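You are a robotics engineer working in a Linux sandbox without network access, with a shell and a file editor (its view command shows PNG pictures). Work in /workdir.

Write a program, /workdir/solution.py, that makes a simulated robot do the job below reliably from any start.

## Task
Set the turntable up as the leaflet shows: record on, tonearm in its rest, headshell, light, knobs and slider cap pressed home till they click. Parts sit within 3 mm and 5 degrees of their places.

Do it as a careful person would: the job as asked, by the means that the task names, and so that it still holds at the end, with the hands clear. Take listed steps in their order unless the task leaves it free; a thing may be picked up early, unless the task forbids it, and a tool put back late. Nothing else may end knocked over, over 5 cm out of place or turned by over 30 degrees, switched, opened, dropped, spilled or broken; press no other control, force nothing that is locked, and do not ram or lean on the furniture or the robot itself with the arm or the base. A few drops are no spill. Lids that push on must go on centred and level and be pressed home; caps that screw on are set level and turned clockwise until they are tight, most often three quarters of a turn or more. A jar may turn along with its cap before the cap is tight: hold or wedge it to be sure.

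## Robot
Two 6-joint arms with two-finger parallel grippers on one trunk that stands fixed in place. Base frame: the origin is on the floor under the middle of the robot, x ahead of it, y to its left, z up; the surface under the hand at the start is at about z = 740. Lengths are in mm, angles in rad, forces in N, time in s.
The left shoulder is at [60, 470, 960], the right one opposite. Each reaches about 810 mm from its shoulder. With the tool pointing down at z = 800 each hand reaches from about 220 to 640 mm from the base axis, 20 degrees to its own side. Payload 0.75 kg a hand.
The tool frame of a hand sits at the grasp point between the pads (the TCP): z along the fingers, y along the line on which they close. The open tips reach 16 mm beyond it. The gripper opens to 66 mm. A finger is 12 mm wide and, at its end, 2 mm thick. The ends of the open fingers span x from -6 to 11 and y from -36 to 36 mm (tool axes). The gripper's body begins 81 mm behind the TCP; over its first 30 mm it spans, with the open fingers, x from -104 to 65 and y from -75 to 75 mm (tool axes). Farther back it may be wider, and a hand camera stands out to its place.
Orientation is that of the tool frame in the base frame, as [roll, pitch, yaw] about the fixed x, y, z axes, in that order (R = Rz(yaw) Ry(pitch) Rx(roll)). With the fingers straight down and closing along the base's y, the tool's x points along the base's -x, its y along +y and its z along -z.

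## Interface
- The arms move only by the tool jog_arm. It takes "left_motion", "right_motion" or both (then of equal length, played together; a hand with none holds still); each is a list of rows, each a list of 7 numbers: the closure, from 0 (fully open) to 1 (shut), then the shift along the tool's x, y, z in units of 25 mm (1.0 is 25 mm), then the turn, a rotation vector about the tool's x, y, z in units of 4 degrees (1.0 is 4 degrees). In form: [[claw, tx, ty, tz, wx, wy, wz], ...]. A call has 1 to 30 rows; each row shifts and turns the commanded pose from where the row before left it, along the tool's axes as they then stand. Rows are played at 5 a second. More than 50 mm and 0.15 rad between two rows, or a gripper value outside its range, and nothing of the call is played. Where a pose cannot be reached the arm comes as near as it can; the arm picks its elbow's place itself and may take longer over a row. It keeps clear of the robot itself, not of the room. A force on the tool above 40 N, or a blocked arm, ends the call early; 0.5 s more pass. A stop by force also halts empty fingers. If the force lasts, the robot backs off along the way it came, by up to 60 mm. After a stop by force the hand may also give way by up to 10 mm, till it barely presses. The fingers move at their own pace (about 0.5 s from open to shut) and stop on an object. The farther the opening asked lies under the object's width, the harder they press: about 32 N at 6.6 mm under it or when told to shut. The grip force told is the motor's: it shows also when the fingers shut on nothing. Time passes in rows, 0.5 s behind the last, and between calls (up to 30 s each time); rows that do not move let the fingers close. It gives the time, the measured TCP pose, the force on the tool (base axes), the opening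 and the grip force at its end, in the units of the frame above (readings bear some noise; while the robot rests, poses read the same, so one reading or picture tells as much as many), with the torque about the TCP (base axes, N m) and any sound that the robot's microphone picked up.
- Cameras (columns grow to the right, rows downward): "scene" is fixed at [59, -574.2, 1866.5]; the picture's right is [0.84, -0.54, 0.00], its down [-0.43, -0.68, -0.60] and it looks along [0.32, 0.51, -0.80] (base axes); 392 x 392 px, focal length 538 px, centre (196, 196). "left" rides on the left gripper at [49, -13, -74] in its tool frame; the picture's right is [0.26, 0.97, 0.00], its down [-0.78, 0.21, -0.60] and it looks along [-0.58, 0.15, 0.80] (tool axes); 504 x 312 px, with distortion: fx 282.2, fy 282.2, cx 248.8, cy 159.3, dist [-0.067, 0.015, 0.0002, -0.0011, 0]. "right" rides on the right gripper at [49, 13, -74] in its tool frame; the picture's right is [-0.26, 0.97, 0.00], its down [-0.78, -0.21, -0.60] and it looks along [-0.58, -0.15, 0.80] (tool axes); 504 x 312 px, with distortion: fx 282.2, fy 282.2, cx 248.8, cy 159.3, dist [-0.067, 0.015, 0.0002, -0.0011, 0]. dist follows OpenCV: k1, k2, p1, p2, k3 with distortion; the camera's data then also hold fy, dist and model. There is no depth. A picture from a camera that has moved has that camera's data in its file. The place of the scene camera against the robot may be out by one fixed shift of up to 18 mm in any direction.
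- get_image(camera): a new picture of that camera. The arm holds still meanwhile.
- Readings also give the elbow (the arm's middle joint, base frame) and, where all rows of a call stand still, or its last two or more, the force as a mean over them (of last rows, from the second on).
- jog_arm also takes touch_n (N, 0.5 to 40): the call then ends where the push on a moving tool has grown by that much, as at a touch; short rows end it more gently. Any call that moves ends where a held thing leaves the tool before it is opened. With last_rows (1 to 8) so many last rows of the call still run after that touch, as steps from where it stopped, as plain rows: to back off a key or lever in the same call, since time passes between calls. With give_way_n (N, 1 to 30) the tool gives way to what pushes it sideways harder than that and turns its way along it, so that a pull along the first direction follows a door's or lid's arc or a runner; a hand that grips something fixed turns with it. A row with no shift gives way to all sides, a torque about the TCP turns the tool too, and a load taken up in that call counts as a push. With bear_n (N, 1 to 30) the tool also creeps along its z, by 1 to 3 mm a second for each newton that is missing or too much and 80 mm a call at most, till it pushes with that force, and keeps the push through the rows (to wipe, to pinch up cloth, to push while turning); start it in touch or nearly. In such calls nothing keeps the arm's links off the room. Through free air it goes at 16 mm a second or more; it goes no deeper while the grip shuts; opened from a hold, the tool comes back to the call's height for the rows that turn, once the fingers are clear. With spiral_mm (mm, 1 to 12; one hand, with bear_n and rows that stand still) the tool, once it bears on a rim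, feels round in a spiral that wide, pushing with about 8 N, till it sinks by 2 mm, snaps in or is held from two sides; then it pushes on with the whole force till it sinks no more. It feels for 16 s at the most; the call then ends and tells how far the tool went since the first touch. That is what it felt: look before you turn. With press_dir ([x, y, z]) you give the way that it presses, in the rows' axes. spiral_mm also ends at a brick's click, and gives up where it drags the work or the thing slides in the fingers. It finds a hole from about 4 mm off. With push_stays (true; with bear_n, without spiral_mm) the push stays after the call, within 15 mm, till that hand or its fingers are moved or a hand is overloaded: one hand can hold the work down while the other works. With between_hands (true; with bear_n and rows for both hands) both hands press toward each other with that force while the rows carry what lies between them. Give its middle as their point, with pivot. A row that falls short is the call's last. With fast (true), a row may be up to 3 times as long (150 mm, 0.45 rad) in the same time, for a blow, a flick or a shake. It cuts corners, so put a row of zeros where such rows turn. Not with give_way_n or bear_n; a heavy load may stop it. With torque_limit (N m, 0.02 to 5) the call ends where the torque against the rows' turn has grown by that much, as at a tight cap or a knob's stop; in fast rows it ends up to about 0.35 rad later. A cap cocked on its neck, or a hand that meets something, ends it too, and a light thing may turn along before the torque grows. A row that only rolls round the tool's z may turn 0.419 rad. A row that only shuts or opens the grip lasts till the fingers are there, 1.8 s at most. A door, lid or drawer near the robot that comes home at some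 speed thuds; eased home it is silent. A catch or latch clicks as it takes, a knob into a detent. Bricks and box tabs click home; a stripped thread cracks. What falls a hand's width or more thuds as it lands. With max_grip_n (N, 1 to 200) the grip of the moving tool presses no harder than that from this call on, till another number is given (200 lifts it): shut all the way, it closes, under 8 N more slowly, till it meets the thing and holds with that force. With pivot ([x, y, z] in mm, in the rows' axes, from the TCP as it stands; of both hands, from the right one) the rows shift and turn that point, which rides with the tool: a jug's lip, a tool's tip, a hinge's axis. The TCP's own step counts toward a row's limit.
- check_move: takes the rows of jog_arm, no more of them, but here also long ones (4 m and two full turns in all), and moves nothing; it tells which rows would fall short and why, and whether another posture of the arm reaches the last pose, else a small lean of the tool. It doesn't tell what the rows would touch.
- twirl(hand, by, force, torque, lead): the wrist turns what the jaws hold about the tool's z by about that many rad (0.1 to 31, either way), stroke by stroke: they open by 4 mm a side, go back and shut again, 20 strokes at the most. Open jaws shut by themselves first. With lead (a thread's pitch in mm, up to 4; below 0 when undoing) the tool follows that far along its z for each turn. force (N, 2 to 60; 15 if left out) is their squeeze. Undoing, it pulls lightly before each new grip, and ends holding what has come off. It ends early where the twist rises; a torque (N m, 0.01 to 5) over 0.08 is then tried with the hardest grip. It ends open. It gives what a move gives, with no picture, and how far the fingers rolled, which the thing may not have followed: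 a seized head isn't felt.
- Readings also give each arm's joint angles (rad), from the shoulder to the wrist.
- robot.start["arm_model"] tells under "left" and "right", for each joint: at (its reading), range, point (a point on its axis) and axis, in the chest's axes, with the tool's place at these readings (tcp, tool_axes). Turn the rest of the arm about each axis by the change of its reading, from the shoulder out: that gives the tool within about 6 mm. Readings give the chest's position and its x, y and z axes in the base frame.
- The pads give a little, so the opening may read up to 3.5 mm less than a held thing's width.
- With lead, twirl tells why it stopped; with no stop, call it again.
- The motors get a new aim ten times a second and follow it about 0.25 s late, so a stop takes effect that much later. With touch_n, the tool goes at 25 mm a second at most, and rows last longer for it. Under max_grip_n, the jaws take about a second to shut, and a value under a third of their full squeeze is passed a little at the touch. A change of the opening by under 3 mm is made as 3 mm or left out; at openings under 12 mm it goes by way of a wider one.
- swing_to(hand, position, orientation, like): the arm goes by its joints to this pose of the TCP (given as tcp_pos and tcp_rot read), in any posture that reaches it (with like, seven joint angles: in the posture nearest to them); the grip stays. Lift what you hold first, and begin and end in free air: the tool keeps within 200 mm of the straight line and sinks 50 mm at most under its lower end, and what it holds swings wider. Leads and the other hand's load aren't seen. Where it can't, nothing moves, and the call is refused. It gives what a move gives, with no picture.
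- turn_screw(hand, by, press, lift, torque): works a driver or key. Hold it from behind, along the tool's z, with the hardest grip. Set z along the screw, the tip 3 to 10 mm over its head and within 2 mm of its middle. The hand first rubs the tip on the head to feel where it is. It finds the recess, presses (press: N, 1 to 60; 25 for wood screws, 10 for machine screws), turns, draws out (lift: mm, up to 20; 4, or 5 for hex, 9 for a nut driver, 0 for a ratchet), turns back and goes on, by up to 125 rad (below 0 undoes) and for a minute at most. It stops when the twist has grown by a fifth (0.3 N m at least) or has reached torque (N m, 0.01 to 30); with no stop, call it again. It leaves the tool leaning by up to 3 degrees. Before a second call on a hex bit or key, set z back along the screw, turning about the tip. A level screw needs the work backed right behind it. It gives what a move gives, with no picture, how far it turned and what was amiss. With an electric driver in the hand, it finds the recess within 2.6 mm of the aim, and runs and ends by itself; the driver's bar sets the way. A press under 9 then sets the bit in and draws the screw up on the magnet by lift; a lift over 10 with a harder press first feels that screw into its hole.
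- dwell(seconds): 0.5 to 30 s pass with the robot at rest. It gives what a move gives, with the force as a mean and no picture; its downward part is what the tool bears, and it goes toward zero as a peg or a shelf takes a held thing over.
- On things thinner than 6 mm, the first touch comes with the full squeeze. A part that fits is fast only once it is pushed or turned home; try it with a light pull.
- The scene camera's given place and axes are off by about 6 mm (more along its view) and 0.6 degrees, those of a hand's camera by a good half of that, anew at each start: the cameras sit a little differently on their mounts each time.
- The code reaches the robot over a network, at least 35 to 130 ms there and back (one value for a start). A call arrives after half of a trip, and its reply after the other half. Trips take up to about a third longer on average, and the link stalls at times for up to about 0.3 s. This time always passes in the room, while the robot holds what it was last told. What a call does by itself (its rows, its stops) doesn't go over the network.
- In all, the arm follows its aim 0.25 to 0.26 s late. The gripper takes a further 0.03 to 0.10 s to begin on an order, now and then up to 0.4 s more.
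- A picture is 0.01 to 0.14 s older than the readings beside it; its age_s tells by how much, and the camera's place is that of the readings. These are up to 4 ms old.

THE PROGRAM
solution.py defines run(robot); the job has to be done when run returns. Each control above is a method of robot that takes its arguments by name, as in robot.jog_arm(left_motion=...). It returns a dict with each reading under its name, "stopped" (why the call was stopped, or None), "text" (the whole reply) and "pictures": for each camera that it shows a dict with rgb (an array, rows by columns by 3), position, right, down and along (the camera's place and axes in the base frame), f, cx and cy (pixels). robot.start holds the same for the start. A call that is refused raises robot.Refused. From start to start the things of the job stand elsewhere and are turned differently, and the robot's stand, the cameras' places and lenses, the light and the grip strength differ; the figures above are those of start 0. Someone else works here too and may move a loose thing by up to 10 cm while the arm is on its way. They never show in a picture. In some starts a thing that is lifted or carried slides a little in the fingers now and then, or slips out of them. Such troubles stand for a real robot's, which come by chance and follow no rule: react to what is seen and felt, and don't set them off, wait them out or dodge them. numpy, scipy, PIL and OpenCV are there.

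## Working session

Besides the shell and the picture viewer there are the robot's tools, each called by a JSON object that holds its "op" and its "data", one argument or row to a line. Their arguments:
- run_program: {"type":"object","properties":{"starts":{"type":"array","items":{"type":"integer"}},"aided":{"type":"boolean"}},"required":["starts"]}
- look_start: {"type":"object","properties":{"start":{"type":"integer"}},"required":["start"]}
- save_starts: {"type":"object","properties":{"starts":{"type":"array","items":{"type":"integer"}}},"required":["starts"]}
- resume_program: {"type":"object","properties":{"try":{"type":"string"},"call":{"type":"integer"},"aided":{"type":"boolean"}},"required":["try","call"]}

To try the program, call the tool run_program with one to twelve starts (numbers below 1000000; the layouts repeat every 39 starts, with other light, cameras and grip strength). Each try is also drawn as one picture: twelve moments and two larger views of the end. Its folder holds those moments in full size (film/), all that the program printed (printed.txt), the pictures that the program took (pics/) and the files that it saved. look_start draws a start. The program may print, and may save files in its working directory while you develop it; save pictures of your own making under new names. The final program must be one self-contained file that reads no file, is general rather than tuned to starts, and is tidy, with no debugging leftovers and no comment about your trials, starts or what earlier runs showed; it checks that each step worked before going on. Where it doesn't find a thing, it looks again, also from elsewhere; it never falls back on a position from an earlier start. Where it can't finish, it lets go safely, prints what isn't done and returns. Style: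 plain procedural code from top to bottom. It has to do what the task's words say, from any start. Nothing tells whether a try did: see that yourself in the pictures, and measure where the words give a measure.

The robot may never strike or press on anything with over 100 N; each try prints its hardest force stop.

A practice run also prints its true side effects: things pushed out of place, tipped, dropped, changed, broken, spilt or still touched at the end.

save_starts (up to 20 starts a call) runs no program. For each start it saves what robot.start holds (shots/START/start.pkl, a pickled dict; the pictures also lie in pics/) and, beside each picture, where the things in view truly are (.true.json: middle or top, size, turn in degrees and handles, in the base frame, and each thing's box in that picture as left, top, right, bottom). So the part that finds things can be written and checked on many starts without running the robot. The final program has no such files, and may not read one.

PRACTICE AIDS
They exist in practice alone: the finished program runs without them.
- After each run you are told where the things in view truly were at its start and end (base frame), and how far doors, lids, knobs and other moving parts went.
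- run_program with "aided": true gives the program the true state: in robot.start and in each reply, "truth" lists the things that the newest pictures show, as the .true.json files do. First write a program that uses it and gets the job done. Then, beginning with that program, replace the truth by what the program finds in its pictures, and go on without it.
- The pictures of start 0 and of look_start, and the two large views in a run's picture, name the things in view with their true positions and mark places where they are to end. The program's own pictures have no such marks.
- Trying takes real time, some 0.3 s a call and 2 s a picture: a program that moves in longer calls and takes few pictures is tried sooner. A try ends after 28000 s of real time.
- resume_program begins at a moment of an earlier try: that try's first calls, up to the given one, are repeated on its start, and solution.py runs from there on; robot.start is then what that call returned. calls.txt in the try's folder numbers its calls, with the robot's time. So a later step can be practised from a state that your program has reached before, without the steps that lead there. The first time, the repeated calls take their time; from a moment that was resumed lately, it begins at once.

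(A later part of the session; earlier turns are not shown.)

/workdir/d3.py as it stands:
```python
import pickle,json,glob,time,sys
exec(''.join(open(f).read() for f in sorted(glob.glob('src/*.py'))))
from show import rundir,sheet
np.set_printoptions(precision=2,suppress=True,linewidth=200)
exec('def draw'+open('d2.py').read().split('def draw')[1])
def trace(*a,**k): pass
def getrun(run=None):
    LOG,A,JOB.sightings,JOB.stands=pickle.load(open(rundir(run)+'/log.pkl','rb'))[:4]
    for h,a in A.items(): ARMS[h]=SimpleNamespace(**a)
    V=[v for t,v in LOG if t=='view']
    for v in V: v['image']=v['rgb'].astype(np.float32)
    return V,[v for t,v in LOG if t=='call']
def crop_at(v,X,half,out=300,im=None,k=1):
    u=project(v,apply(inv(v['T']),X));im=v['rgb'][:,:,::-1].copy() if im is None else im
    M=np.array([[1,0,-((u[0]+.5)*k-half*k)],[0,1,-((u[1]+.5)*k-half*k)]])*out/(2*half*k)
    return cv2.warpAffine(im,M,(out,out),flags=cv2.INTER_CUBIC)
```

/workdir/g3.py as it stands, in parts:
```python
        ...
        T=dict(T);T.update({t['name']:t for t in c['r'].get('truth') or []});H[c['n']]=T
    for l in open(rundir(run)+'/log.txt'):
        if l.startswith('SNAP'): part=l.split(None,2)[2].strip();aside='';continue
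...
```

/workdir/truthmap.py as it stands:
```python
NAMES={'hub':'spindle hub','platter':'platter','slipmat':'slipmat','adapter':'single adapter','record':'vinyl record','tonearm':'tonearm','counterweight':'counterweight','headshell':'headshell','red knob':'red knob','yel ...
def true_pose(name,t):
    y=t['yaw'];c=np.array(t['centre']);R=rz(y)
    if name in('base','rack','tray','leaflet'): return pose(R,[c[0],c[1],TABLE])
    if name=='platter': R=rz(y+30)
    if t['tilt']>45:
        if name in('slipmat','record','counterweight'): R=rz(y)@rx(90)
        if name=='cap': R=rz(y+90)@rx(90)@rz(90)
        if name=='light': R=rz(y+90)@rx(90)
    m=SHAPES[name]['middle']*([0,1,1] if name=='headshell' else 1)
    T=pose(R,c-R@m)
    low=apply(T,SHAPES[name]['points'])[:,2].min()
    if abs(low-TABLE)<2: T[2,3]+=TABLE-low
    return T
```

```bash
cd /workdir; grep -H -E "over name|TRUE (tonearm|counterw)" runs/04[01]_start*/log.txt | sed 's/runs\///; s/\/log.txt//' | awk '{print}' | cut -c1-120 | grep -A0 -E "over|TRUE" | awk -F: '{if($1!=p){print "== "$1}; p=$1; print $2}' | tail -130
```

```text
== 040_start136
     TRUE tonearm [-0.43  0.51 -0.85] tilt 90 yaw 0
     TRUE counterweight [-0.34 -0.98 -0.3 ] tilt 90 yaw 0
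 685 1124 over name tonearm off [-0.5 0.1 -1.1] turn 1.3
 685 1124 over name counterweight off [0.0 0.9 0.0] turn 0.4
     TRUE tonearm [-0.07 -0.33 -0.85] tilt 90 yaw -1
     TRUE counterweight [ 0.51  0.62 -0.3 ] tilt 90 yaw -1
== 041_start117
     TRUE tonearm [-0.55  0.5  -0.85] tilt 90 yaw 0
     TRUE counterweight [-0.61  1.01 -1.3 ] tilt 92 yaw -180
 617 1000 over name tonearm off [0.8 -0.1 -0.0] turn 3.3
 617 1000 over name counterweight off [0.2 0.9 -0.0] turn 0.2
     TRUE tonearm [-0.55  0.5  -0.85] tilt 90 yaw -1
     TRUE counterweight [ 0.39  0.99 -0.3 ] tilt 90 yaw 179
== 041_start122
     TRUE tonearm [ 0.37 -0.43 -0.85] tilt 90 yaw -1
     TRUE counterweight [ 0.99  0.39 -1.3 ] tilt 92 yaw -180
 711 1178 over name tonearm off [-0.2 0.2 0.2] turn 0.5
 711 1178 over name counterweight off [0.3 2.6 -0.2] turn 0.5
     TRUE counterweight [-0.12 -0.48 -0.3 ] tilt 90 yaw 179
 753 1244 over name tonearm off [0.1 0.3 -1.0] turn 1.5
 753 1244 over name counterweight off [-0.1 -0.2 -0.0] turn 0.5
     TRUE tonearm [-0.5   0.68 -0.85] tilt 90 yaw 0
     TRUE counterweight [-0.12 -0.48 -0.3 ] tilt 90 yaw 179
== 041_start127
     TRUE tonearm [ 0.07  0.66 -0.85] tilt 90 yaw 1
     TRUE counterweight [ 0.25  0.92 -1.3 ] tilt 88 yaw -3
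 587  990 over name tonearm off [-0.9 0.2 0.3] turn 1.7
 587  990 over name counterweight off [-0.1 0.6 -0.1] turn 0.7
 911 1580 over name tonearm off [-1.0 0.1 -1.0] turn 3.1
 911 1580 over name counterweight off [-0.3 0.8 -0.0] turn 0.3
     TRUE tonearm [-0.42  1.09 -0.85] tilt 90 yaw 1
     TRUE counterweight [-1.35  0.95 -0.3 ] tilt 90 yaw 1
== 041_start128
     TRUE tonearm [-0.09  0.49 -0.85] tilt 90 yaw 0
     TRUE counterweight [-0.21  1.03 -1.3 ] tilt 88 yaw -179
 675 1081 over name tonearm off [0.4 0.1 -1.8] turn 1.3
 675 1081 over name counterweight off [0.2 6.0 -0.0] turn 0.4
     TRUE tonearm [-0.09  0.49 -0.85] tilt 90 yaw -1
     TRUE counterweight [-0.21  1.03 -0.3 ] tilt 90 yaw 179
== 041_start131
     TRUE tonearm [ 0.43 -0.52 -0.85] tilt 90 yaw 0
     TRUE counterweight [ 0.37 -0.01 -1.3 ] tilt 91 yaw -180
     TRUE tonearm [0.44 0.48 1.15] tilt 88 yaw -1
     TRUE counterweight [ 1.35 -1.02 -1.3 ] tilt 92 yaw -180
== 041_start138
     TRUE tonearm [-0.09  0.49 -0.85] tilt 90 yaw -1
     TRUE counterweight [-0.17  2.03 -1.3 ] tilt 88 yaw -1
 625 1060 over name tonearm off [2.1 -0.0 -0.2] turn 2.4
 625 1060 over name counterweight off [-0.1 6.1 0.0] turn 0.6
     TRUE counterweight [ 0.72 -1.   -0.3 ] tilt 90 yaw 0
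 818 1409 over name tonearm off [1.1 0.3 -1.4] turn 3.3
 818 1409 over name counterweight off [0.1 -0.2 -0.0] turn 0.2
     TRUE tonearm [-0.09  0.49 -0.85] tilt 90 yaw -1
     TRUE counterweight [ 0.72 -1.   -0.3 ] tilt 90 yaw 0
== 041_start141
     TRUE tonearm [-0.    0.5  -0.85] tilt 90 yaw 0
     TRUE counterweight [ 0.  -2.  -0.3] tilt 90 yaw 0
     TRUE tonearm [-0.25  0.85 -0.85] tilt 90 yaw 1
     TRUE counterweight [-0.8   1.93 -0.3 ] tilt 90 yaw 1
== 041_start144
     TRUE tonearm [-0.09  0.49 -0.85] tilt 90 yaw 0
     TRUE counterweight [-0.21  1.03 -1.3 ] tilt 92 yaw -180
 624 1015 over name tonearm off [1.0 0.1 -1.5] turn 3.5
 624 1015 over name counterweight off [-0.1 5.6 0.0] turn 1.0
     TRUE tonearm [-0.09  0.49 -0.85] tilt 90 yaw 0
     TRUE counterweight [-1.21  1.07 -0.3 ] tilt 90 yaw -180
== 041_start147
     TRUE tonearm [-0.56  1.53 -0.85] tilt 90 yaw 0
     TRUE counterweight [ 0.89 -0.25 -1.3 ] tilt 89 yaw -2
 697 1168 over name tonearm off [-0.0 0.2 -0.8] turn 0.9
 697 1168 over name counterweight off [-0.2 -0.4 -0.1] turn 0.5
     TRUE tonearm [-0.33  0.79 -0.85] tilt 90 yaw 0
     TRUE counterweight [-0.1 -0.1 -0.3] tilt 90 yaw 0
== 041_start152
     TRUE tonearm [ 0.    0.5  -0.85] tilt 90 yaw -1
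     TRUE counterweight [-0.87  3.29 -1.3 ] tilt 88 yaw -2
 704 1223 over name tonearm off [2.6 0.1 1.8] turn 5.2
     TRUE tonearm [-0.97  0.57 -0.85] tilt 90 yaw 0
 749 1289 over name tonearm off [1.3 0.4 -0.4] turn 2.3
 749 1289 over name counterweight off [-0.0 3.0 0.0] turn 0.3
     TRUE tonearm [-0.97  0.57 -0.85] tilt 90 yaw 0
== 041_start182
     TRUE tonearm [-0.61  0.53 -0.85] tilt 90 yaw 0
     TRUE counterweight [ 0.99  0.19 -1.3 ] tilt 88 yaw -2
 707 1245 over name tonearm off [-0.4 -0.1 -1.2] turn 1.1
 707 1245 over name counterweight off [-0.0 -0.2 -0.0] turn 0.2
     TRUE tonearm [ 0.82 -0.39 -0.85] tilt 90 yaw 0
     TRUE counterweight [ 1.04 -0.8  -0.3 ] tilt 90 yaw 0
```

```bash
cd /workdir; cat src/60_sight.py src/30_fit.py
```

```text
# ---------------------------------------------------------------- measuring things that are about where expected

def holder(name):
    return next((hand for hand, arm in ARMS.items() if arm.held == name), None)


def blockers_in(view, but):
    """The fingers and all things other than the named ones, as they stand in a camera's frame."""
    eye = inv(view["T"])
    found = [(finger_shape(view["width"]), inv(camera_pose(view["hand"])), 0.8)]
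    found += [(SHAPES[name], eye @ T, -0.5 if name == "base" else 0.3) for name, T in PLACES.items()
              if name not in (*but, "unseen")]
    for hand, arm in ARMS.items():
        if arm.held not in (None, *but):
            found.append((SHAPES[arm.held], eye @ tool_pose(hand) @ arm.hold, 1.5))
        if hand != view["hand"]:
            found.append((finger_shape(arm.width), eye @ tool_pose(hand), 2))
    return found


def add_sighting(view, found, stand):
    JOB.sightings.append(dict(hand=view["hand"], q=view["q"], stand=stand, T=found["T"], information=found["information"]))
    calibrate()
    view["T"] = tool_pose(view["hand"], view["q"]) @ camera_pose(view["hand"])
    if JOB.stands:
        note_base(JOB.stands[-1])


def add_stand(T):
    """Notes that the base now stands somewhere else."""
    JOB.stands.append(pose(rz(heading(T[:3, 0])), [*T[:2, 3], TABLE]))


def sight_fingers(view):
    """Measures how the camera sits against the fingers."""
    eye = ARMS[view["hand"]].camera
    found = fit(view, finger_shape(view["width"]), inv(eye), carry_matrix(eye) * ERROR_SPREADS[7], tries=4000)
    if found["support"] > 0.7:
        add_sighting(view, found, None)
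    return found["support"] > 0.7


def note_base(base):
    """Notes where the base and the parts that sit on it are."""
    PLACES["base"] = base
    for name, T in JOB.seated.items():
        PLACES[name] = base @ T


def fit_base(view, T, spread):
    """Fits the base, with the parts on it hiding what is behind them. A good fit is then freed of the guess's pull."""
    covers = [dict(s, middle=apply(seat, s["middle"]), planes=s["planes"] @ inv(seat))
              for name, seat in JOB.seated.items() for s in SHAPES[name]["solids"]]
    form = dict(SHAPES["base"], solids=SHAPES["base"]["solids"] + covers)
    blockers = blockers_in(view, ["base", *JOB.seated])
    found = fit(view, form, T, spread, blockers, tries=6000, keep=3)
    trace("base", view, found)
    if found["support"] > 0.7 and found["count"] > 100:
        freed = refine(view, form, found["T"], found["T"], 3 * spread, blockers, (1, 0.7))
        found.update(T=freed["T"], information=freed["information"])
    return found


def sight_base(view):
    """The base's pose as this picture shows it, or as noted if it shows little of it. The calibration learns from it."""
    expected, A, noise = sighting_slopes(view["hand"], view["q"], len(JOB.stands) - 1)
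    for slide in (0, 7):
        doubt = 2 * A @ JOB.doubt @ A.T + 16 * noise + slide ** 2 * np.diag([1, 1, 0, 0, 0, 3e-5])
        found = fit_base(view, expected, np.linalg.cholesky(doubt))
        if found["count"] < 60:
            break
        if found["support"] > 0.7 and (slide or found["surprise"] < 4):
            if slide:
                add_stand(view["T"] @ found["T"])
            if slide or found["count"] > 100:
                add_sighting(view, found, len(JOB.stands) - 1)
            return view["T"] @ found["T"]
    if found["count"] > 90 and found["support"] < 0.5:
        raise Missing("base")
    return PLACES["base"]


def measure(view, name, T, axes, sizes, tries=2500, through=()):
    """Fits a thing whose pose T is known to within the sizes: three shifts and three turns in the frame axes."""
    spread = carry_matrix(inv(T) @ axes) * sizes
    found = fit(view, SHAPES[name], inv(view["T"]) @ T, spread, blockers_in(view, [name, *through]), tries)
    trace(name, view, found)
    return SimpleNamespace(T=view["T"] @ found["T"], support=found["support"], count=found["count"], fit=found,
                           evidence=found["evidence"], good=found["support"] > 0.6 and found["count"] > 25)


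def measure_lying(view, name, T, doubt, turn, tries=2500, through=()):
    """Fits a thing that rests on something level, within doubt mm and turn rad of T."""
    tilt, axes = 0.03 if name in DISCS else 0.008, shift(apply(T, SHAPES[name]["middle"]))
    found = measure(view, name, T, axes, [doubt, doubt, 1, tilt, tilt, turn], tries, through)
    if name == "platter" and found.good:
        spoke_turns = [found.T @ pose(rz(angle)) for angle in range(-60, 60, 10)]
        found = max((measure(view, name, T, axes, [0.3, 0.3, 0.3, 0.002, 0.002, 0.1], 100, through) for T in spoke_turns),
                    key=lambda candidate: candidate.evidence)
    return found


def sight_lying(view, name):
    """Measures a thing that lies near its noted place, and notes the new one."""
    for doubt, turn in ((3, 0.06), (7, 0.2)):
        found = measure_lying(view, name, PLACES[name], doubt, turn)
        if found.good:
            PLACES[name], JOB.evidence[name] = found.T, found.evidence
            return
    raise Missing(name)


def sight_from_aside(view, hand, tool):
    """Measures along the sight line of a hand's own camera, with the other hand's picture, how a part sits in it."""
    arm = ARMS[hand]
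    at, own_line = apply(tool, TIP - [0, 0, 5]), tool[:3, :3] @ ry(SIGHT_SLANT)[:, 2]
    across = unit(np.cross(at - view["T"][:3, 3], own_line))
    axes = pose(np.c_[across, np.cross(own_line, across), own_line], at)
    found = measure(view, arm.held, tool @ arm.hold, axes, [0.8, 0.3, 3, 0.012, 0.05, 0.01])
    if found.good:
        trace("aside", change=step_of(inv(axes) @ found.T @ inv(tool @ arm.hold) @ axes))
        arm.hold = inv(tool) @ found.T
    return found.good


def sight_held(view, hand):
    """Measures how a part sits in a hand. A picture tells little about how far away a small part is."""
    arm, tool = ARMS[hand], tool_pose(hand)
    depth = min(2, (SHAPES[arm.held]["radius"] / 40) ** 2)
    for sizes in ([2, 0.6, depth, 0.025, 0.06, 0.025], [6, 1, 3 * depth + 1, 0.12, 0.3, 0.15]):
        found = measure(view, arm.held, tool @ arm.hold, tool @ pose(ry(SIGHT_SLANT), TIP - [0, 0, 5]), sizes)
        if found.good:
            trace("hold", change=step_of(inv(tool) @ found.T @ inv(arm.hold)))
            arm.hold = inv(tool) @ found.T
            return True
    return False


# ---------------------------------------------------------------- fitting shapes to pictures

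def project(view, X):
    z = np.maximum(X[..., 2], 1e-3)
    x, y = X[..., 0] / z, X[..., 1] / z
    k1, k2, p1, p2, _ = view["dist"]
    r2 = np.minimum(x * x + y * y, 4)
    s = 1 + r2 * (k1 + r2 * k2)
    return np.stack([view["f"] * (x * s + 2 * p1 * x * y + p2 * (r2 + 2 * x * x)) + view["cx"],
                     view["fy"] * (y * s + p1 * (r2 + 2 * y * y) + 2 * p2 * x * y) + view["cy"]], -1)


def rays(view, pixels):
    K = np.array([[view["f"], 0, view["cx"]], [0, view["fy"], view["cy"]], [0, 0, 1]])
    xy = cv2.undistortPoints(np.asarray(pixels, float).reshape(-1, 1, 2), K, view["dist"]).reshape(-1, 2)
    return np.c_[xy, np.ones(len(xy))]


def in_picture(view, pixels, border=2):
    h, w = view["rgb"].shape[:2]
    return ((pixels >= border) & (pixels <= [w - 1 - border, h - 1 - border])).all(-1)


def pick_pixels(image, pixels, way=cv2.INTER_LINEAR):
    maps = pixels.astype(np.float32).reshape(-1, pixels.shape[-2], 2)
    out = cv2.remap(image, maps, None, way, borderMode=cv2.BORDER_REPLICATE)
    return out.reshape(pixels.shape[:-1] + image.shape[2:])


def outline(view, form, T, blockers=(), most=700):
    """Samples of the visible outline of a shape whose pose in the camera's frame is T."""
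    e = form["edges"]
    eye = inv(T)[:3, 3]
    sight = eye - e["mid"]
    a, b = (e["na"] * sight).sum(1), (e["nb"] * sight).sum(1)
    i = np.flatnonzero(np.where(e["printed"], a > 0.12 * norm(sight), a * b < 0) & (e["weight"] > 0))
    Y = apply(T, e["mid"][i])
    at = project(view, Y)
    keep = (Y[:, 2] > 15) & in_picture(view, at, 3)
    i, Y, at = i[keep], Y[keep], at[keep]
    run = project(view, Y + e["run"][i] @ T[:3, :3].T) - at
    length = norm(run)
    gap = max(2.0, length.sum() / most)
    keep = np.diff(np.floor(np.cumsum(length) / gap), prepend=0) > 0
    keep[keep] = ~hidden(e["mid"][i[keep]], eye, form["solids"], -0.25)
    for other, T_other, margin in blockers:
        back = inv(T_other)
        keep[keep] = ~hidden(apply(back, Y[keep]), back[:3, 3], other["solids"], margin)
    i, Y, at, run = i[keep], Y[keep], at[keep], run[keep]
    normal = unit(run[:, ::-1] * [1, -1])
    inward = project(view, Y + 0.2 * unit(e["inner"][i] - e["mid"][i]) @ T[:3, :3].T) - at
    normal *= np.where((inward * normal).sum(1) > 0, -1, 1)[:, None]
    return dict(X=e["mid"][i], at=at, normal=normal, colour=e["colour"][i], piece=e["piece"][i],
                weight=e["weight"][i])


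def tint(rgb):
    """Redness, yellowness and the logarithm of brightness."""
    r, g, b = np.moveaxis(np.maximum(rgb, 0), -1, 0)
    level = (r + g + b) / 3 + 25
    return np.stack([(r - g) / level, ((r + g) / 2 - b) / level, np.log(level - 15)], -1)


def edge_score(change, level, tint_change, colour):
    """How much a change of colour, from inside to outside, looks like the edge of that colour."""
    size = norm(change)
    hint = TINTS[colour]
    gate = np.clip(hint[..., 3] - 6 * (tint_change * hint[..., :3]).sum(-1), 0.03, 1)
    return gate * size / (size + 0.2 * level + 10)


def edge_candidates(view, line, reach):
    """Offsets and scores of the edges that lie across each sample of an outline."""
    s = np.arange(-reach - 1.5, reach + 1.51, 0.5)
    along = line["normal"][:, None, ::-1] * [1, -1]
    at = line["at"][:, None] + s[:, None] * line["normal"][:, None]
    profile = sum(pick_pixels(view["image"], at + k * along, cv2.INTER_CUBIC) for k in (-1, 0, 1)) / 3
    change = (profile[:, 3:-1] + profile[:, 4:] - profile[:, 1:-3] - profile[:, :-4]) * 0.6
    tints = tint(profile)
    score = edge_score(change, norm(profile[:, 2:-2]), tints[:, 4:] - tints[:, :-4], line["colour"][:, None])
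    size = norm(change)
    before, here, after = size[:, :-2], size[:, 1:-1], size[:, 2:]
    peak = (here >= before) & (here > after)
    offset = s[3:-3] + 0.25 * (before - after) / np.minimum(before - 2 * here + after, -1e-6) * peak
    return offset, score[:, 1:-1] * peak


def pixel_motion(view, T, X):
    """How the pictures of points move with a small step of their shape."""
    at = project(view, apply(T, X))
    ways = [np.broadcast_to(a, X.shape) for a in EYE] + [np.cross(a, X) for a in EYE]
    return np.stack([(project(view, apply(T, X + 1e-3 * way)) - at) * 1e3 for way in ways], -1)


def search(view, form, T, spread, blockers=(), tries=2500, keep=1):
    """The best poses near T, drawn at random with the given spread and narrowed down."""
    line = outline(view, form, T, blockers, most=160)
    if len(line["X"]) < 12:
        return [T]
    if "slopes" not in view:
        soft = cv2.GaussianBlur(view["image"], (0, 0), 1.1)
        both = np.dstack([soft, tint(soft)])
        view["slopes"] = 3 * np.gradient(both, axis=1), 3 * np.gradient(both, axis=0), norm(soft)
    dx, dy, level = view["slopes"]
    motion = pixel_motion(view, T, line["X"]) @ spread
    nx, ny = line["normal"].T[:, None, :, None].astype(np.float32)

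    def rate(z):
        at = np.rint(line["at"] + np.einsum("nij,kj->kni", motion, z)).astype(int)
        seen = in_picture(view, at)
        u, v = np.moveaxis(at * seen[..., None], -1, 0)
        change = dx[v, u] * nx + dy[v, u] * ny
        score = edge_score(change[..., :3], level[v, u], change[..., 3:], line["colour"])
        return np.where(seen, score, 0.1) @ line["weight"] / line["weight"].sum() - 0.004 * (z * z).sum(1)

    rng = np.random.default_rng(0)
    z = rng.normal(size=(tries, spread.shape[1]))
    score = np.concatenate([rate(part) for part in np.array_split(z, tries // 400 + 1)])
    best = np.argsort(-score)[:12]
    z, score = z[best], score[best]
    for size in (0.4, 0.25, 0.15, 0.1, 0.05):
        trial = z[:, None] + size * rng.normal(size=(len(z), 30, z.shape[1]))
        trial[:, 0] = z
        rating = rate(trial.reshape(-1, z.shape[1])).reshape(len(z), -1)
        z, score = trial[np.arange(len(z)), rating.argmax(1)], rating.max(1)
    found = []
    for k in np.argsort(-score):
        if all(norm(motion @ (z[k] - other)).mean() > 3 for other in found):
            found.append(z[k])
    return [T @ step_pose(spread @ x) for x in found[:keep]]


def refine(view, form, T, prior, spread, blockers=(), widths=(2.5, 1.2, 0.7)):
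    """Draws the shape's outline onto the picture's edges. Steps from the prior pose are spread @ z."""
    z = np.linalg.lstsq(spread, step_of(inv(prior) @ T), rcond=None)[0]
    result = dict(T=T, support=0.0, count=0, evidence=0.0, information=np.zeros((6, 6)))
    for width in widths:
        T = prior @ step_pose(spread @ z)
        line = outline(view, form, T, blockers)
        if len(line["X"]) < 10:
            return dict(result, support=0.0, evidence=0.0)
        offset, score = edge_candidates(view, line, np.ceil(2.5 * width))
        J = np.einsum("ni,nij->nj", line["normal"], pixel_motion(view, T, line["X"]))
        A, z0, rows = J @ spread, z, np.arange(len(J))
        for w in (width, width, 0.8 * width, 0.7 * width, 0.7 * width):
            miss = offset - (A @ (z - z0))[:, None]
            likely = score ** 2 * np.exp(-0.5 * (miss / w) ** 2)
            best = likely.argmax(1)
            weight = line["weight"] * likely[rows, best] / (likely[rows, best] + 0.06) / (EDGE_NOISE * max(w, 0.6)) ** 2
            z = z + np.linalg.solve((A.T * weight) @ A + np.eye(len(z)), (A.T * weight) @ miss[rows, best] - z)
        hit = (score * (np.abs(offset - (A @ (z - z0))[:, None]) < 1.0)).max(1)
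        good = np.clip((hit - 0.1) / 0.2, 0, 1)
        result = dict(T=prior @ step_pose(spread @ z), support=good @ line["weight"] / line["weight"].sum(),
                      count=len(J), evidence=(good - 0.4) @ line["weight"], information=(J.T * weight) @ J,
                      line=line, good=good, miss=miss[rows, best], surprise=norm(z))
    return result


def fit(view, form, T, spread, blockers=(), tries=2500, keep=2):
    """The pose of a shape in the camera's frame, from a guess T that is known to within the spread."""
    starts = search(view, form, T, spread, blockers, tries, keep)
    return max((refine(view, form, start, T, spread, blockers) for start in starts), key=lambda r: r["evidence"])
```

```bash
cd /workdir; cat sv2.py d4.py; for r in 128 138 144 122 152; do grep -B3 "over name counterweight" runs/041_start$r/log.txt | cut -c1-120; done
```

```text
# big crops, raw + fit
from d4 import *
run=sys.argv[1];V,C=getrun(run)
if not PARTS: SHAPES['base']=base_shape();SHAPES.update(bystander_shapes());describe_parts()
ims=[];lab=[]
for a in sys.argv[2:]:
    i,_,name=a.partition(':');v=V[int(i)]
    tag,f=[x for x in v['fits'] if x[0].startswith(name)][-1]
    X=apply(f['T'],SHAPES[tag]['middle']);half=max(25,1.2*SHAPES[tag]['radius']*v['f']/X[2])
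    ims.append(crop_at(v,apply(v['T'],X),half,420,draw(v,f,6),6));lab.append(a)
sheet(ims,'v/a.png',min(3,len(ims)),1,lab)
from d3 import *
exec(open('truthmap.py').read())
TRUTH={}
def load_snap(run,n):
    n,A,J,P,T=pickle.load(open(rundir(run)+'/snap%d.pkl'%n,'rb'));vars(JOB).update(J);PLACES.clear();PLACES.update(P);TRUTH.update(T)
    for h,a in A.items(): ARMS[h]=SimpleNamespace(**a)
    if not PARTS: SHAPES['base']=base_shape();SHAPES.update(bystander_shapes());describe_parts()
def why(hand,q):
    c,r=arm_spheres(hand,q[None]);o={'floor/trunk':clearance(c,r,list(PLACES))[0]}
    for k in PLACES: o[k]=clearance(c,r,[j for j in PLACES if j!=k],table=False)[0]
    o['all']=arm_clearance(hand,q[None])[0]
    return {k:round(float(v),1) for k,v in o.items() if v<25}
 675 1081 tonearm v113 support 0.79 count 188 surprise 1.4
 675 1081 over name tonearm off [0.4 0.1 -1.8] turn 1.3
 675 1081 counterweight v113 support 0.53 count 57 surprise 1.6
 675 1081 over name counterweight off [0.2 6.0 -0.0] turn 0.4
 625 1060 tonearm v111 support 0.72 count 147 surprise 2.1
 625 1060 over name tonearm off [2.1 -0.0 -0.2] turn 2.4
 625 1060 counterweight v111 support 0.62 count 52 surprise 1.6
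 625 1060 over name counterweight off [-0.1 6.1 0.0] turn 0.6
--
 818 1409 tonearm v150 support 0.57 count 138 surprise 1.5
 818 1409 over name tonearm off [1.1 0.3 -1.4] turn 3.3
 818 1409 counterweight v150 support 0.68 count 53 surprise 0.4
 818 1409 over name counterweight off [0.1 -0.2 -0.0] turn 0.2
 624 1015 tonearm v114 support 0.61 count 136 surprise 1.3
 624 1015 over name tonearm off [1.0 0.1 -1.5] turn 3.5
 624 1015 counterweight v114 support 0.59 count 52 surprise 1.7
 624 1015 over name counterweight off [-0.1 5.6 0.0] turn 1.0
 711 1178 tonearm v127 support 0.88 count 139 surprise 0.6
 711 1178 over name tonearm off [-0.2 0.2 0.2] turn 0.5
 711 1178 counterweight v127 support 0.83 count 58 surprise 1.1
 711 1178 over name counterweight off [0.3 2.6 -0.2] turn 0.5
--
 753 1244 tonearm v135 support 0.85 count 187 surprise 1.4
 753 1244 over name tonearm off [0.1 0.3 -1.0] turn 1.5
 753 1244 counterweight v135 support 0.95 count 49 surprise 0.5
 753 1244 over name counterweight off [-0.1 -0.2 -0.0] turn 0.5
 749 1289 tonearm v120 support 0.70 count 147 surprise 1.9
 749 1289 over name tonearm off [1.3 0.4 -0.4] turn 2.3
 749 1289 counterweight v120 support 0.82 count 51 surprise 0.8
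 749 1289 over name counterweight off [-0.0 3.0 0.0] turn 0.3
```

```bash
cd /workdir; cat src/65_find.py src/67_survey.py
```

```text
# ---------------------------------------------------------------- finding things wherever they lie

def colour_patches(view):
    """The hulls of the patches of each colour, once the picture is balanced on the table's own, and the table's pixels."""
    hue, depth, level = cv2.split(cv2.cvtColor(view["image"], cv2.COLOR_RGB2HSV))
    table = (np.abs(hue - 45) < 20) & (np.abs(depth - 0.3) < 0.2) & (level > 45)
    if table.sum() > 3000:
        JOB.table_colour = np.median(view["image"][table], 0)
    balanced = cv2.GaussianBlur(view["image"], (0, 0), 0.6) / JOB.table_colour * TABLE_TINT
    hsv = cv2.cvtColor(balanced.astype(np.float32), cv2.COLOR_RGB2HSV)
    hsv[..., 0] = (hsv[..., 0] + 30) % 360 - 30
    patches, table = {}, cv2.inRange(hsv, *TABLE_PAINT)
    for colour, mask in [(colour, cv2.inRange(hsv, low, high)) for colour, low, high in PAINTS] + [("odd", ~table)]:
        contours = cv2.findContours(cv2.morphologyEx(mask, cv2.MORPH_OPEN, np.ones((2, 2))), cv2.RETR_CCOMP,
                                    cv2.CHAIN_APPROX_SIMPLE)[0]
        patches.setdefault(colour, []).extend(cv2.convexHull(c)[:, 0].astype(np.float32) - 1
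                                              for c in contours if cv2.contourArea(c, True) < -15)
    return patches, cv2.erode(table, np.ones((7, 7)))


def middle_of(hull):
    m = cv2.moments(hull)
    return np.array([m["m10"], m["m01"]]) / m["m00"]


def on_level(view, pixel, z):
    """Where the sight line of a pixel meets a level plane."""
    line = view["T"][:3, :3] @ rays(view, pixel)[0]
    return view["T"][:3, 3] + line * (z - view["T"][2, 3]) / min(line[2], -0.05)


def find_base(view):
    """Finds the base anew, by the row of coloured rings round its knobs' shafts."""
    patches = colour_patches(view)[0]
    rings = [[on_level(view, middle_of(hull), TABLE + DECK + 6 * (colour + " knob" in JOB.seated))
              for hull in patches[colour]] for colour in KNOB_SPOTS]
    yellow_spot = shift(*KNOB_SPOTS["yellow"], DECK)
    for red, yellow, blue in product(*rings):
        if abs(norm(red - blue) - 100) < 18 and norm(red + blue - 2 * yellow) < 22:
            row = pose(rz(heading(red - blue) - 90), [*(red + yellow + blue)[:2] / 3, TABLE + DECK])
            spread = carry_matrix(yellow_spot) * [3, 3, 3, 0.03, 0.03, 0.04]
            found = fit_base(view, inv(view["T"]) @ row @ inv(yellow_spot), spread)
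            if found["support"] > 0.7 and found["count"] > 100:
                add_stand(view["T"] @ found["T"])
                add_sighting(view, found, len(JOB.stands) - 1)
                return True
    return False


def on_base(X):
    return bool((np.abs(apply(inv(PLACES["base"]), X)[:2]) < (160, 110)).all())


def patch_poses(view, hull, name, dropped):
    """The poses in which a thing would best fill a patch of its colour."""
    points, area, pixel, rated = SHAPES[name]["painted"], cv2.contourArea(hull), middle_of(hull), []
    middle, eye = (points.min(0) + points.max(0)) / 2, inv(view["T"])
    for rest in SHAPES[name]["rests"][:None if dropped else 1]:
        mark = apply(rest, middle)
        floor = TABLE + DECK * (dropped and on_base(on_level(view, pixel, TABLE + DECK + mark[2])))
        at = on_level(view, pixel, floor + mark[2])
        span = 360 // SHAPES[name]["order"] if abs(rest[2, 2]) > 0.99 else 360
        share = area / np.pi / (view["f"] * norm(points - middle).max() / apply(eye, at)[2]) ** 2
        for turn in range(0, span, 15) if abs(at[0] - 480) < 330 and abs(at[1]) < 600 and 0.04 < share < 1.7 else ():
            T = pose(rz(turn), at) @ shift(-mark) @ rest
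            drawn = cv2.convexHull(project(view, apply(eye @ T, points)).astype(np.float32))
            shared = cv2.intersectConvexConvex(drawn, hull)[0]
            rated.append((shared / (area + cv2.contourArea(drawn) - shared), T))
    rated.sort(key=lambda r: -r[0])
    return [T for share, T in rated[:4] if share > max(0.5, rated[0][0] - 0.12)]


def guesses(view, patches, name):
    """Poses at which a thing may stand, with how far off they may be in mm and in rad."""
    if name in PLACES:
        yield PLACES[name], 3, 0.06
    for thing, stand, T in STOWAGE:
        if name == thing and stand in PLACES:
            yield PLACES[stand] @ T, 5, 0.04
        if name == stand == "rack" and thing in PLACES and abs(PLACES[thing][2, 2]) < 0.3:
            yield pose(rz(heading(PLACES[thing][:3, 2]) + 90), PLACES[thing][:3, 3]) @ shift(-T[:3, 3]), 5, 0.04
    if name == "leaflet":
        for y in (-100, 0, 100):
            yield pose(rz(-90), PLACES["base"][:3, 3] + (280, y, 0)), 35, 0.12
    form = SHAPES[name]
    for hull in patches.get(form["paint"], ()):
        for T in patch_poses(view, hull, name, name in JOB.handled):
            yield T, 2 + form["radius"] / 20, 0.15


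def is_near(name, A, B):
    """Whether two poses of a thing are about the same."""
    form = SHAPES[name]
    axes = [2] if form["order"] > 6 else [0, 2]
    return norm(apply(A, form["middle"]) - apply(B, form["middle"])) < 4 and norm((A - B)[:3, axes].T).max() < 0.2


def overlap(name, T, other):
    """Whether a thing at T would stand where another one is noted."""
    if other == name or any({name, other} == {thing, stand} for thing, stand, _ in STOWAGE):
        return False
    middle = apply(inv(PLACES[other]) @ T, SHAPES[name]["middle"])[None]
    return min(distance_to(s, middle)[0] for s in SHAPES[other]["solids"]) < 4


def take_stock(view, names):
    """Notes the loose things that a picture shows better than they were seen before, and where it shows the table."""
    patches, bare = colour_patches(view)
    for name in names:
        tried = []
        for T, doubt, turn in guesses(view, patches, name) if name not in JOB.seated and not holder(name) else ():
            rivals = [other for other in PLACES if overlap(name, T, other)]
            if any(other not in JOB.evidence for other in rivals) or any(is_near(name, T, other) for other in tried):
                continue
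            found = measure_lying(view, name, T, doubt, turn, int(150 * doubt), rivals)
            tried += [found.T if found.good else T]
            if found.support > LEAST_SUPPORT.get(name, 0.7) and found.evidence > max(
                    JOB.evidence.get(other, LEAST_EVIDENCE) for other in [name, *rivals]):
                for other in rivals:
                    forget(other)
                PLACES[name], JOB.evidence[name] = found.T, found.evidence
                JOB.ends_known.discard(name)
    grid = np.array(list(product(range(100, 900, 10), range(-600, 600, 10), [TABLE])))
    pixels = project(view, apply(inv(view["T"]), grid))
    JOB.bare_table = np.vstack([JOB.bare_table, grid[in_picture(view, pixels) & (pick_pixels(bare, pixels) > 250), :2]])


def forget(name):
    JOB.ends_known.discard(name)
    if name in PLACES:
        JOB.last_seen[name] = PLACES[name]
    for notes in (PLACES, JOB.evidence, JOB.seated):
        notes.pop(name, None)


def views_of(spots, distance=400, line=-UP):
    """Pictures of spots on the table from well above, each taken by the nearer of the empty hands."""
    for x, y in spots:
        for hand in nearer_first((x, y)):
            if not ARMS[hand].held:
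                if ARMS[hand].claw:
                    set_opening(hand, FULL_OPENING)
                if watch(hand, np.array([x, y, TABLE]), distance, line):
                    yield take_picture(hand)
                    break


def search_spots(near):
    """Spots from which the whole table is seen, beginning with the given one and those nearest to it."""
    return [tuple(near[:2]), *sorted(SURVEY, key=lambda spot: norm(spot - near[:2]))]


def tell_ends_apart(name):
    """Looks closely at both ends of a lying part, to tell its top from its foot."""
    middle = apply(PLACES[name], SHAPES[name]["middle"])
    poses, votes = [PLACES[name], shift(middle) @ pose(rz(180)) @ shift(-middle) @ PLACES[name]], np.zeros(2)
    for side in (1, -1):
        for view in views_of([middle[:2]], 200, side * poses[0][:3, 2] - UP):
            votes += [measure_lying(view, name, T, 3, 0.08).evidence for T in poses]
    trace("ends", votes=votes)
    PLACES[name] = poses[votes.argmax()]
    if votes.max() < 20:
        raise Missing(name)
    JOB.ends_known.add(name)


def look_for_base(near):
    for distance in (400, 340):
        if any(find_base(view) for view in views_of(search_spots(near), distance)):
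            return
    raise Setback("the base isn't to be seen")


def look_for(name, near):
    """Looks for a part, first round the given point and then all over the table, and notes all else that shows."""
    JOB.evidence = dict.fromkeys(JOB.evidence, LEAST_EVIDENCE)
    for distance, line in ((340, -UP), (280, (0.5, 0, -1)), (400, (-0.3, 0, -1))):
        for view in views_of(search_spots(near), distance, line):
            sight_base(view)
            take_stock(view, THINGS)
            if name in PLACES:
                return
    raise Setback(f"the {name} isn't to be seen")


def tour(hand):
    """Looks at the base from several sides and in several postures, to learn how the arm truly stands."""
    park(OTHER[hand])
    nudges = list(product(range(-30, 31, 15), (-10, 0, 10, 20), (-20, 0, 20)))
    for spot, distance, side, tilt, spin in TOUR:
        target = apply(PLACES["base"], (*spot, DECK))
        azimuth = heading(target - SHOULDERS[hand]) + side
        turns = [tool_turn(azimuth + a, tilt + b, spin + c) for a, b, c in nudges]
        if go_to_view(hand, target, distance, turns, np.abs(nudges) @ [1, 2, 1] / 15):
            view = take_picture(hand)
            try:
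                sight_base(view)
            except Missing:
                if not find_base(view):
                    look_for_base(target)


def get_bearings():
    """Finds the base, calibrates both arms on it and notes what lies on the table."""
    PLACES["unseen"] = shift(0, 0, TABLE)
    for hand in ARMS:
        sight_fingers(make_view(hand, JOB.robot.start["pictures"][hand]))
    look_for_base(np.array([500, -60]))
    for hand in ("right", "left"):
        tour(hand)
    views = list(views_of(SURVEY))
    del PLACES["unseen"]
    for view in views:
        take_stock(view, THINGS)
    for view in views:
        take_stock(view, [name for name in THINGS if name not in PLACES or name == "rack"])
```

```bash
cd /workdir; python sv2.py 41_138 111:counterweight 111:tonearm 150:counterweight && cp v/a.png v/a1.png; python sv2.py 41_152 120:counterweight 120:tonearm $(grep -B1 "over name tonearm" runs/041_start152/log.txt | head -1 | awk '{print substr($4,2)}'):tonearm; cat src/27_parts.py
```

```text
# ---------------------------------------------------------------- the parts
# Each part's frame has z up as the part is to sit; the counterweight's z is its bore.

def grips(point, closing, approach, width, reach, tilts=np.arange(-180, 180, 7.5), sides=(1, -1), cost=0.0):
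    """Ways to hold a part at a point: the fingertips reach so far beyond it, tilted about the closing line."""
    found = []
    for tilt, side in product(tilts, sides):
        y, z = side * unit(closing), rot(unit(closing) * np.radians(tilt)) @ approach
        R = np.c_[np.cross(y, z), y, z]
        found.append((pose(R, point - R @ (TIP - [0, 0, reach])), width, cost))
    return found


def add_part(name, paint, pieces, holds, seat, engaged, way=-UP, order=1, flips=False, rests=(EYE,), clicks=False,
             hover=12, nose=(0, 0, 0), host=None, painted=None):
    """Notes a part, which is pushed home the given way."""
    form = SHAPES[name] = shape(pieces, paint, painted, order, rests)
    turns = [pose(rz(360 * k / order)) for k in range(order)]
    turns += [T @ shift(form["middle"]) @ pose(rx(180)) @ shift(-form["middle"]) for T in turns if flips]
    tools, widths, costs = map(np.array, zip(*holds))
    PARTS[name] = SimpleNamespace(
        holds=tools, widths=widths, costs=costs, turns=np.array(turns), round=order > 6, seat=seat,
        engaged=engaged, way=np.array(way, float), clicks=clicks, hover=hover, nose=nose, host=host)


def platter_pieces():
    pieces = [dict(edges=only_edges(rod(75, 0, 14.7, "any"), lambda x, y, z: z < 14)["edges"])]
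    for inner, outer, count in ((62, 75, 24), (19.4, 27.7, 12)):
        pieces += [printed_circle(outer, 15, "any"), printed_circle(inner, 15, "any", hole=True)]
        half = inner * np.tan(np.pi / count)
        pieces += [block((inner, -half, 0), (outer - 0.6, half, 15), "any", weight=0, T=pose(rz(360 * k / count)))
                   for k in range(count)]
    return pieces + [only_edges(block((27, -5.4, 0), (62.5, 5.4, 14.8), "any", weight=2, T=pose(rz(angle))),
                                lambda x, y, z: np.abs(np.hypot(x, y) - 45) < 16) for angle in (0, 120, 240)]


def disc_pieces(radius, colour, circles):
    return [rod(radius, 0, 2, colour)] + [printed_circle(r, z, ink, hole=hole, facing=z - 1)
                                          for r, ink, hole in circles for z in (0, 2)]


def describe_parts():
    """The parts in the leaflet's order."""
    X, Y, down, lengthwise = EYE[0], EYE[1], -UP, pose(rx(-90))
    post, tube = shift(*POST, DECK + 2), shift(*PIVOT, DECK + 30.8)
    upright = np.arange(-67.5, 68, 7.5)

    add_part("hub", "yellow", [rod(26, 0, 4.4, "gold"), rod(17.9, 4.4, 19, "any", ends=(0, 0.6)), printed_circle(17.3, 19, "any"),
                     rod(3.5, 19, 41.5, "any", ends=(0, 0.6))],
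             grips((0, 0, 15.5), Y, down, 36, 5, sides=[1]), post, 16, order=36)
    add_part("platter", "grey", platter_pieces(), grips((0, 0, 9), Y, down, 55.4, 6, np.arange(-15, 53, 7.5)) +
             grips((0, 0, 11), Y, down, 55.4, 5, np.arange(30, 53, 7.5), cost=1.5),
             post @ shift(0, 0, 4), 15, order=3, flips=True, hover=35, host="hub")
    PARTS["platter"].round = True
    add_part("slipmat", "teal", disc_pieces(83.7, "teal", [(3.6, "teal", True), (50, "light", True), (54.8, "light", False),
                                                   (70.3, "light", True), (75, "light", False)]),
             grips((76, 0, 1), UP, -X, 2, 7, [0], [1]), post @ shift(0, 0, 19), 13, order=36, flips=True, rests=(rx(90), EYE), host="hub")
    add_part("adapter", "orange", [turned([(18.4, 0), (18.7, 0.3), (18.7, 11), (15.8, 16)], "orange"),
                         printed_circle(15.8, 16, "any"), printed_circle(3.6, 16, "any", hole=True),
                         printed_circle(3.6, 0, "any", hole=True, facing=-1)],
             grips((0, 0, 8), Y, down, 37.4, 4, sides=[1]), post @ shift(0, 0, 21), 21, order=36, host="hub")
    add_part("record", "red", [rod(44, 0, 2, "red", weight=0)] + disc_pieces(87.4, "dark", [(19.3, "red", True), (44, "red", False)]),
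             grips((79.5, 0, 1), UP, -X, 2, 7, [0], [1]), post @ shift(0, 0, 21), 11, order=36, flips=True, rests=(rx(90), EYE), host="adapter", painted=1)

    T = shift(0, 0, 19) @ lengthwise
    add_part("tonearm", "grey", [rod(14, 0, 27.1, "any", ends=(0.7, 0.9)), rod(4, -84.2, -13.4, "any", T),
                         rod(6.25, -100, -84.2, "any", T, (0.3, 0.3)), rod(4.5, 13.4, 49, "any", T, (0, 0.5)),
                         printed_circle(3.15, -100, "dark", T, facing=-1, weight=2)],
             [hold for turn in (0, -25, 25) for hold in
              grips((0, 0, 16), rz(turn) @ X, down, 28, 8, upright, cost=abs(turn) / 40)],
             shift(*PIVOT, DECK + 11.8), 15)
    add_part("counterweight", "odd", [rod(14, -8, 8, "any", ends=(0.6, 0.6))] +
             [printed_circle(4.5, 8 * side, "dark", facing=side) for side in (1, -1)],
             grips((0, 0, 0), Y, X, 28, 5, np.arange(-90, 91, 7.5), [1]), tube @ shift(0, 28, 0) @ lengthwise, 29, way=-Y,
             order=36, flips=True, hover=7, host="tonearm")
    add_part("headshell", "red", [block((-9, -46.2, 2), (9, -6.2, 4.3), "red"), block((-7.8, -41.7, -12.5), (7.8, -11.2, 2), "red"),
                           rod(5.55, -6.2, 0, "any", lengthwise), rod(3, 0, 9.9, "gold", lengthwise, (0, 0.5)),
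                           block((9, -40, 3.8), (21.5, -36.7, 4.8), "any")],
             grips((0, -21, -1), X, down, 18, 6, upright), tube @ shift(0, -100, 0), 10, way=Y, clicks=True, hover=8, nose=(0, 10, 0), host="tonearm", painted=2)

    for colour, spot in KNOB_SPOTS.items():
        add_part(colour + " knob", colour, [rod(10.55, 0, 18.8, colour, ends=(0, 0.7)), printed_circle(6.6, 19, colour, hole=True)],
                 grips((0, 0, 11.5), Y, down, 21, 6, sides=[1]) + grips((0, 0, 14), Y, down, 21, 4, upright, [1], 1.5),
                 shift(*spot, DECK + 2.5), 12, order=36, clicks=True)
    add_part("cap", "green", [block((-7.2, -11.1, 0), (7.2, 11.1, 17), "green", 2.2), printed_box(1.1, 9.1, 17, "light"),
                     printed_box(4.6, 1.25, 0, "dark", facing=-1)],
             grips((0, 0, 9.5), Y, down, 22, 3, sides=[1]) + grips((0, 0, 10), X, down, 14.4, 4, sides=[1]) +
             grips((0, 0, 8.5), UP, X, 17, 3), shift(*TAB, DECK + 2.5), 9.5, order=2, rests=(ry(90), EYE), clicks=True)
    add_part("light", "white", [rod(6.85, 0, 40, "any", ends=(0.5, 0.7)), rod(3, -10.8, 0, "gold", ends=(0.5, 0)),
                       dict(edges=only_edges(rod(6.9, 27.2, 34.3, "blue"), lambda x, y, z: np.abs(z - 30.7) > 3)["edges"])],
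             grips((0, 0, 22), Y, down, 13.7, 2.5, sides=[1]) + grips((0, 0, 14.6), UP, X, 51, 2.5, [0], cost=1.5),
             shift(*SOCKET, DECK + 12.2), 11, order=36, rests=(ry(90),), clicks=True, nose=(0, 0, -11), painted=1)

    THINGS.extend([*DISCS, "rack", "tray", "leaflet", *(name for name in PARTS if name not in DISCS)])
    for name in DISCS:
        SHAPES[name]["rests"][0][2, 3] += 8
        STOWAGE.extend((name, "rack", shift(0, y, 0) @ SHAPES[name]["rests"][0]) for y in (-28, 30))
    STOWAGE.append(("counterweight", "tray", shift(0, -25.5, 30) @ lengthwise))
```

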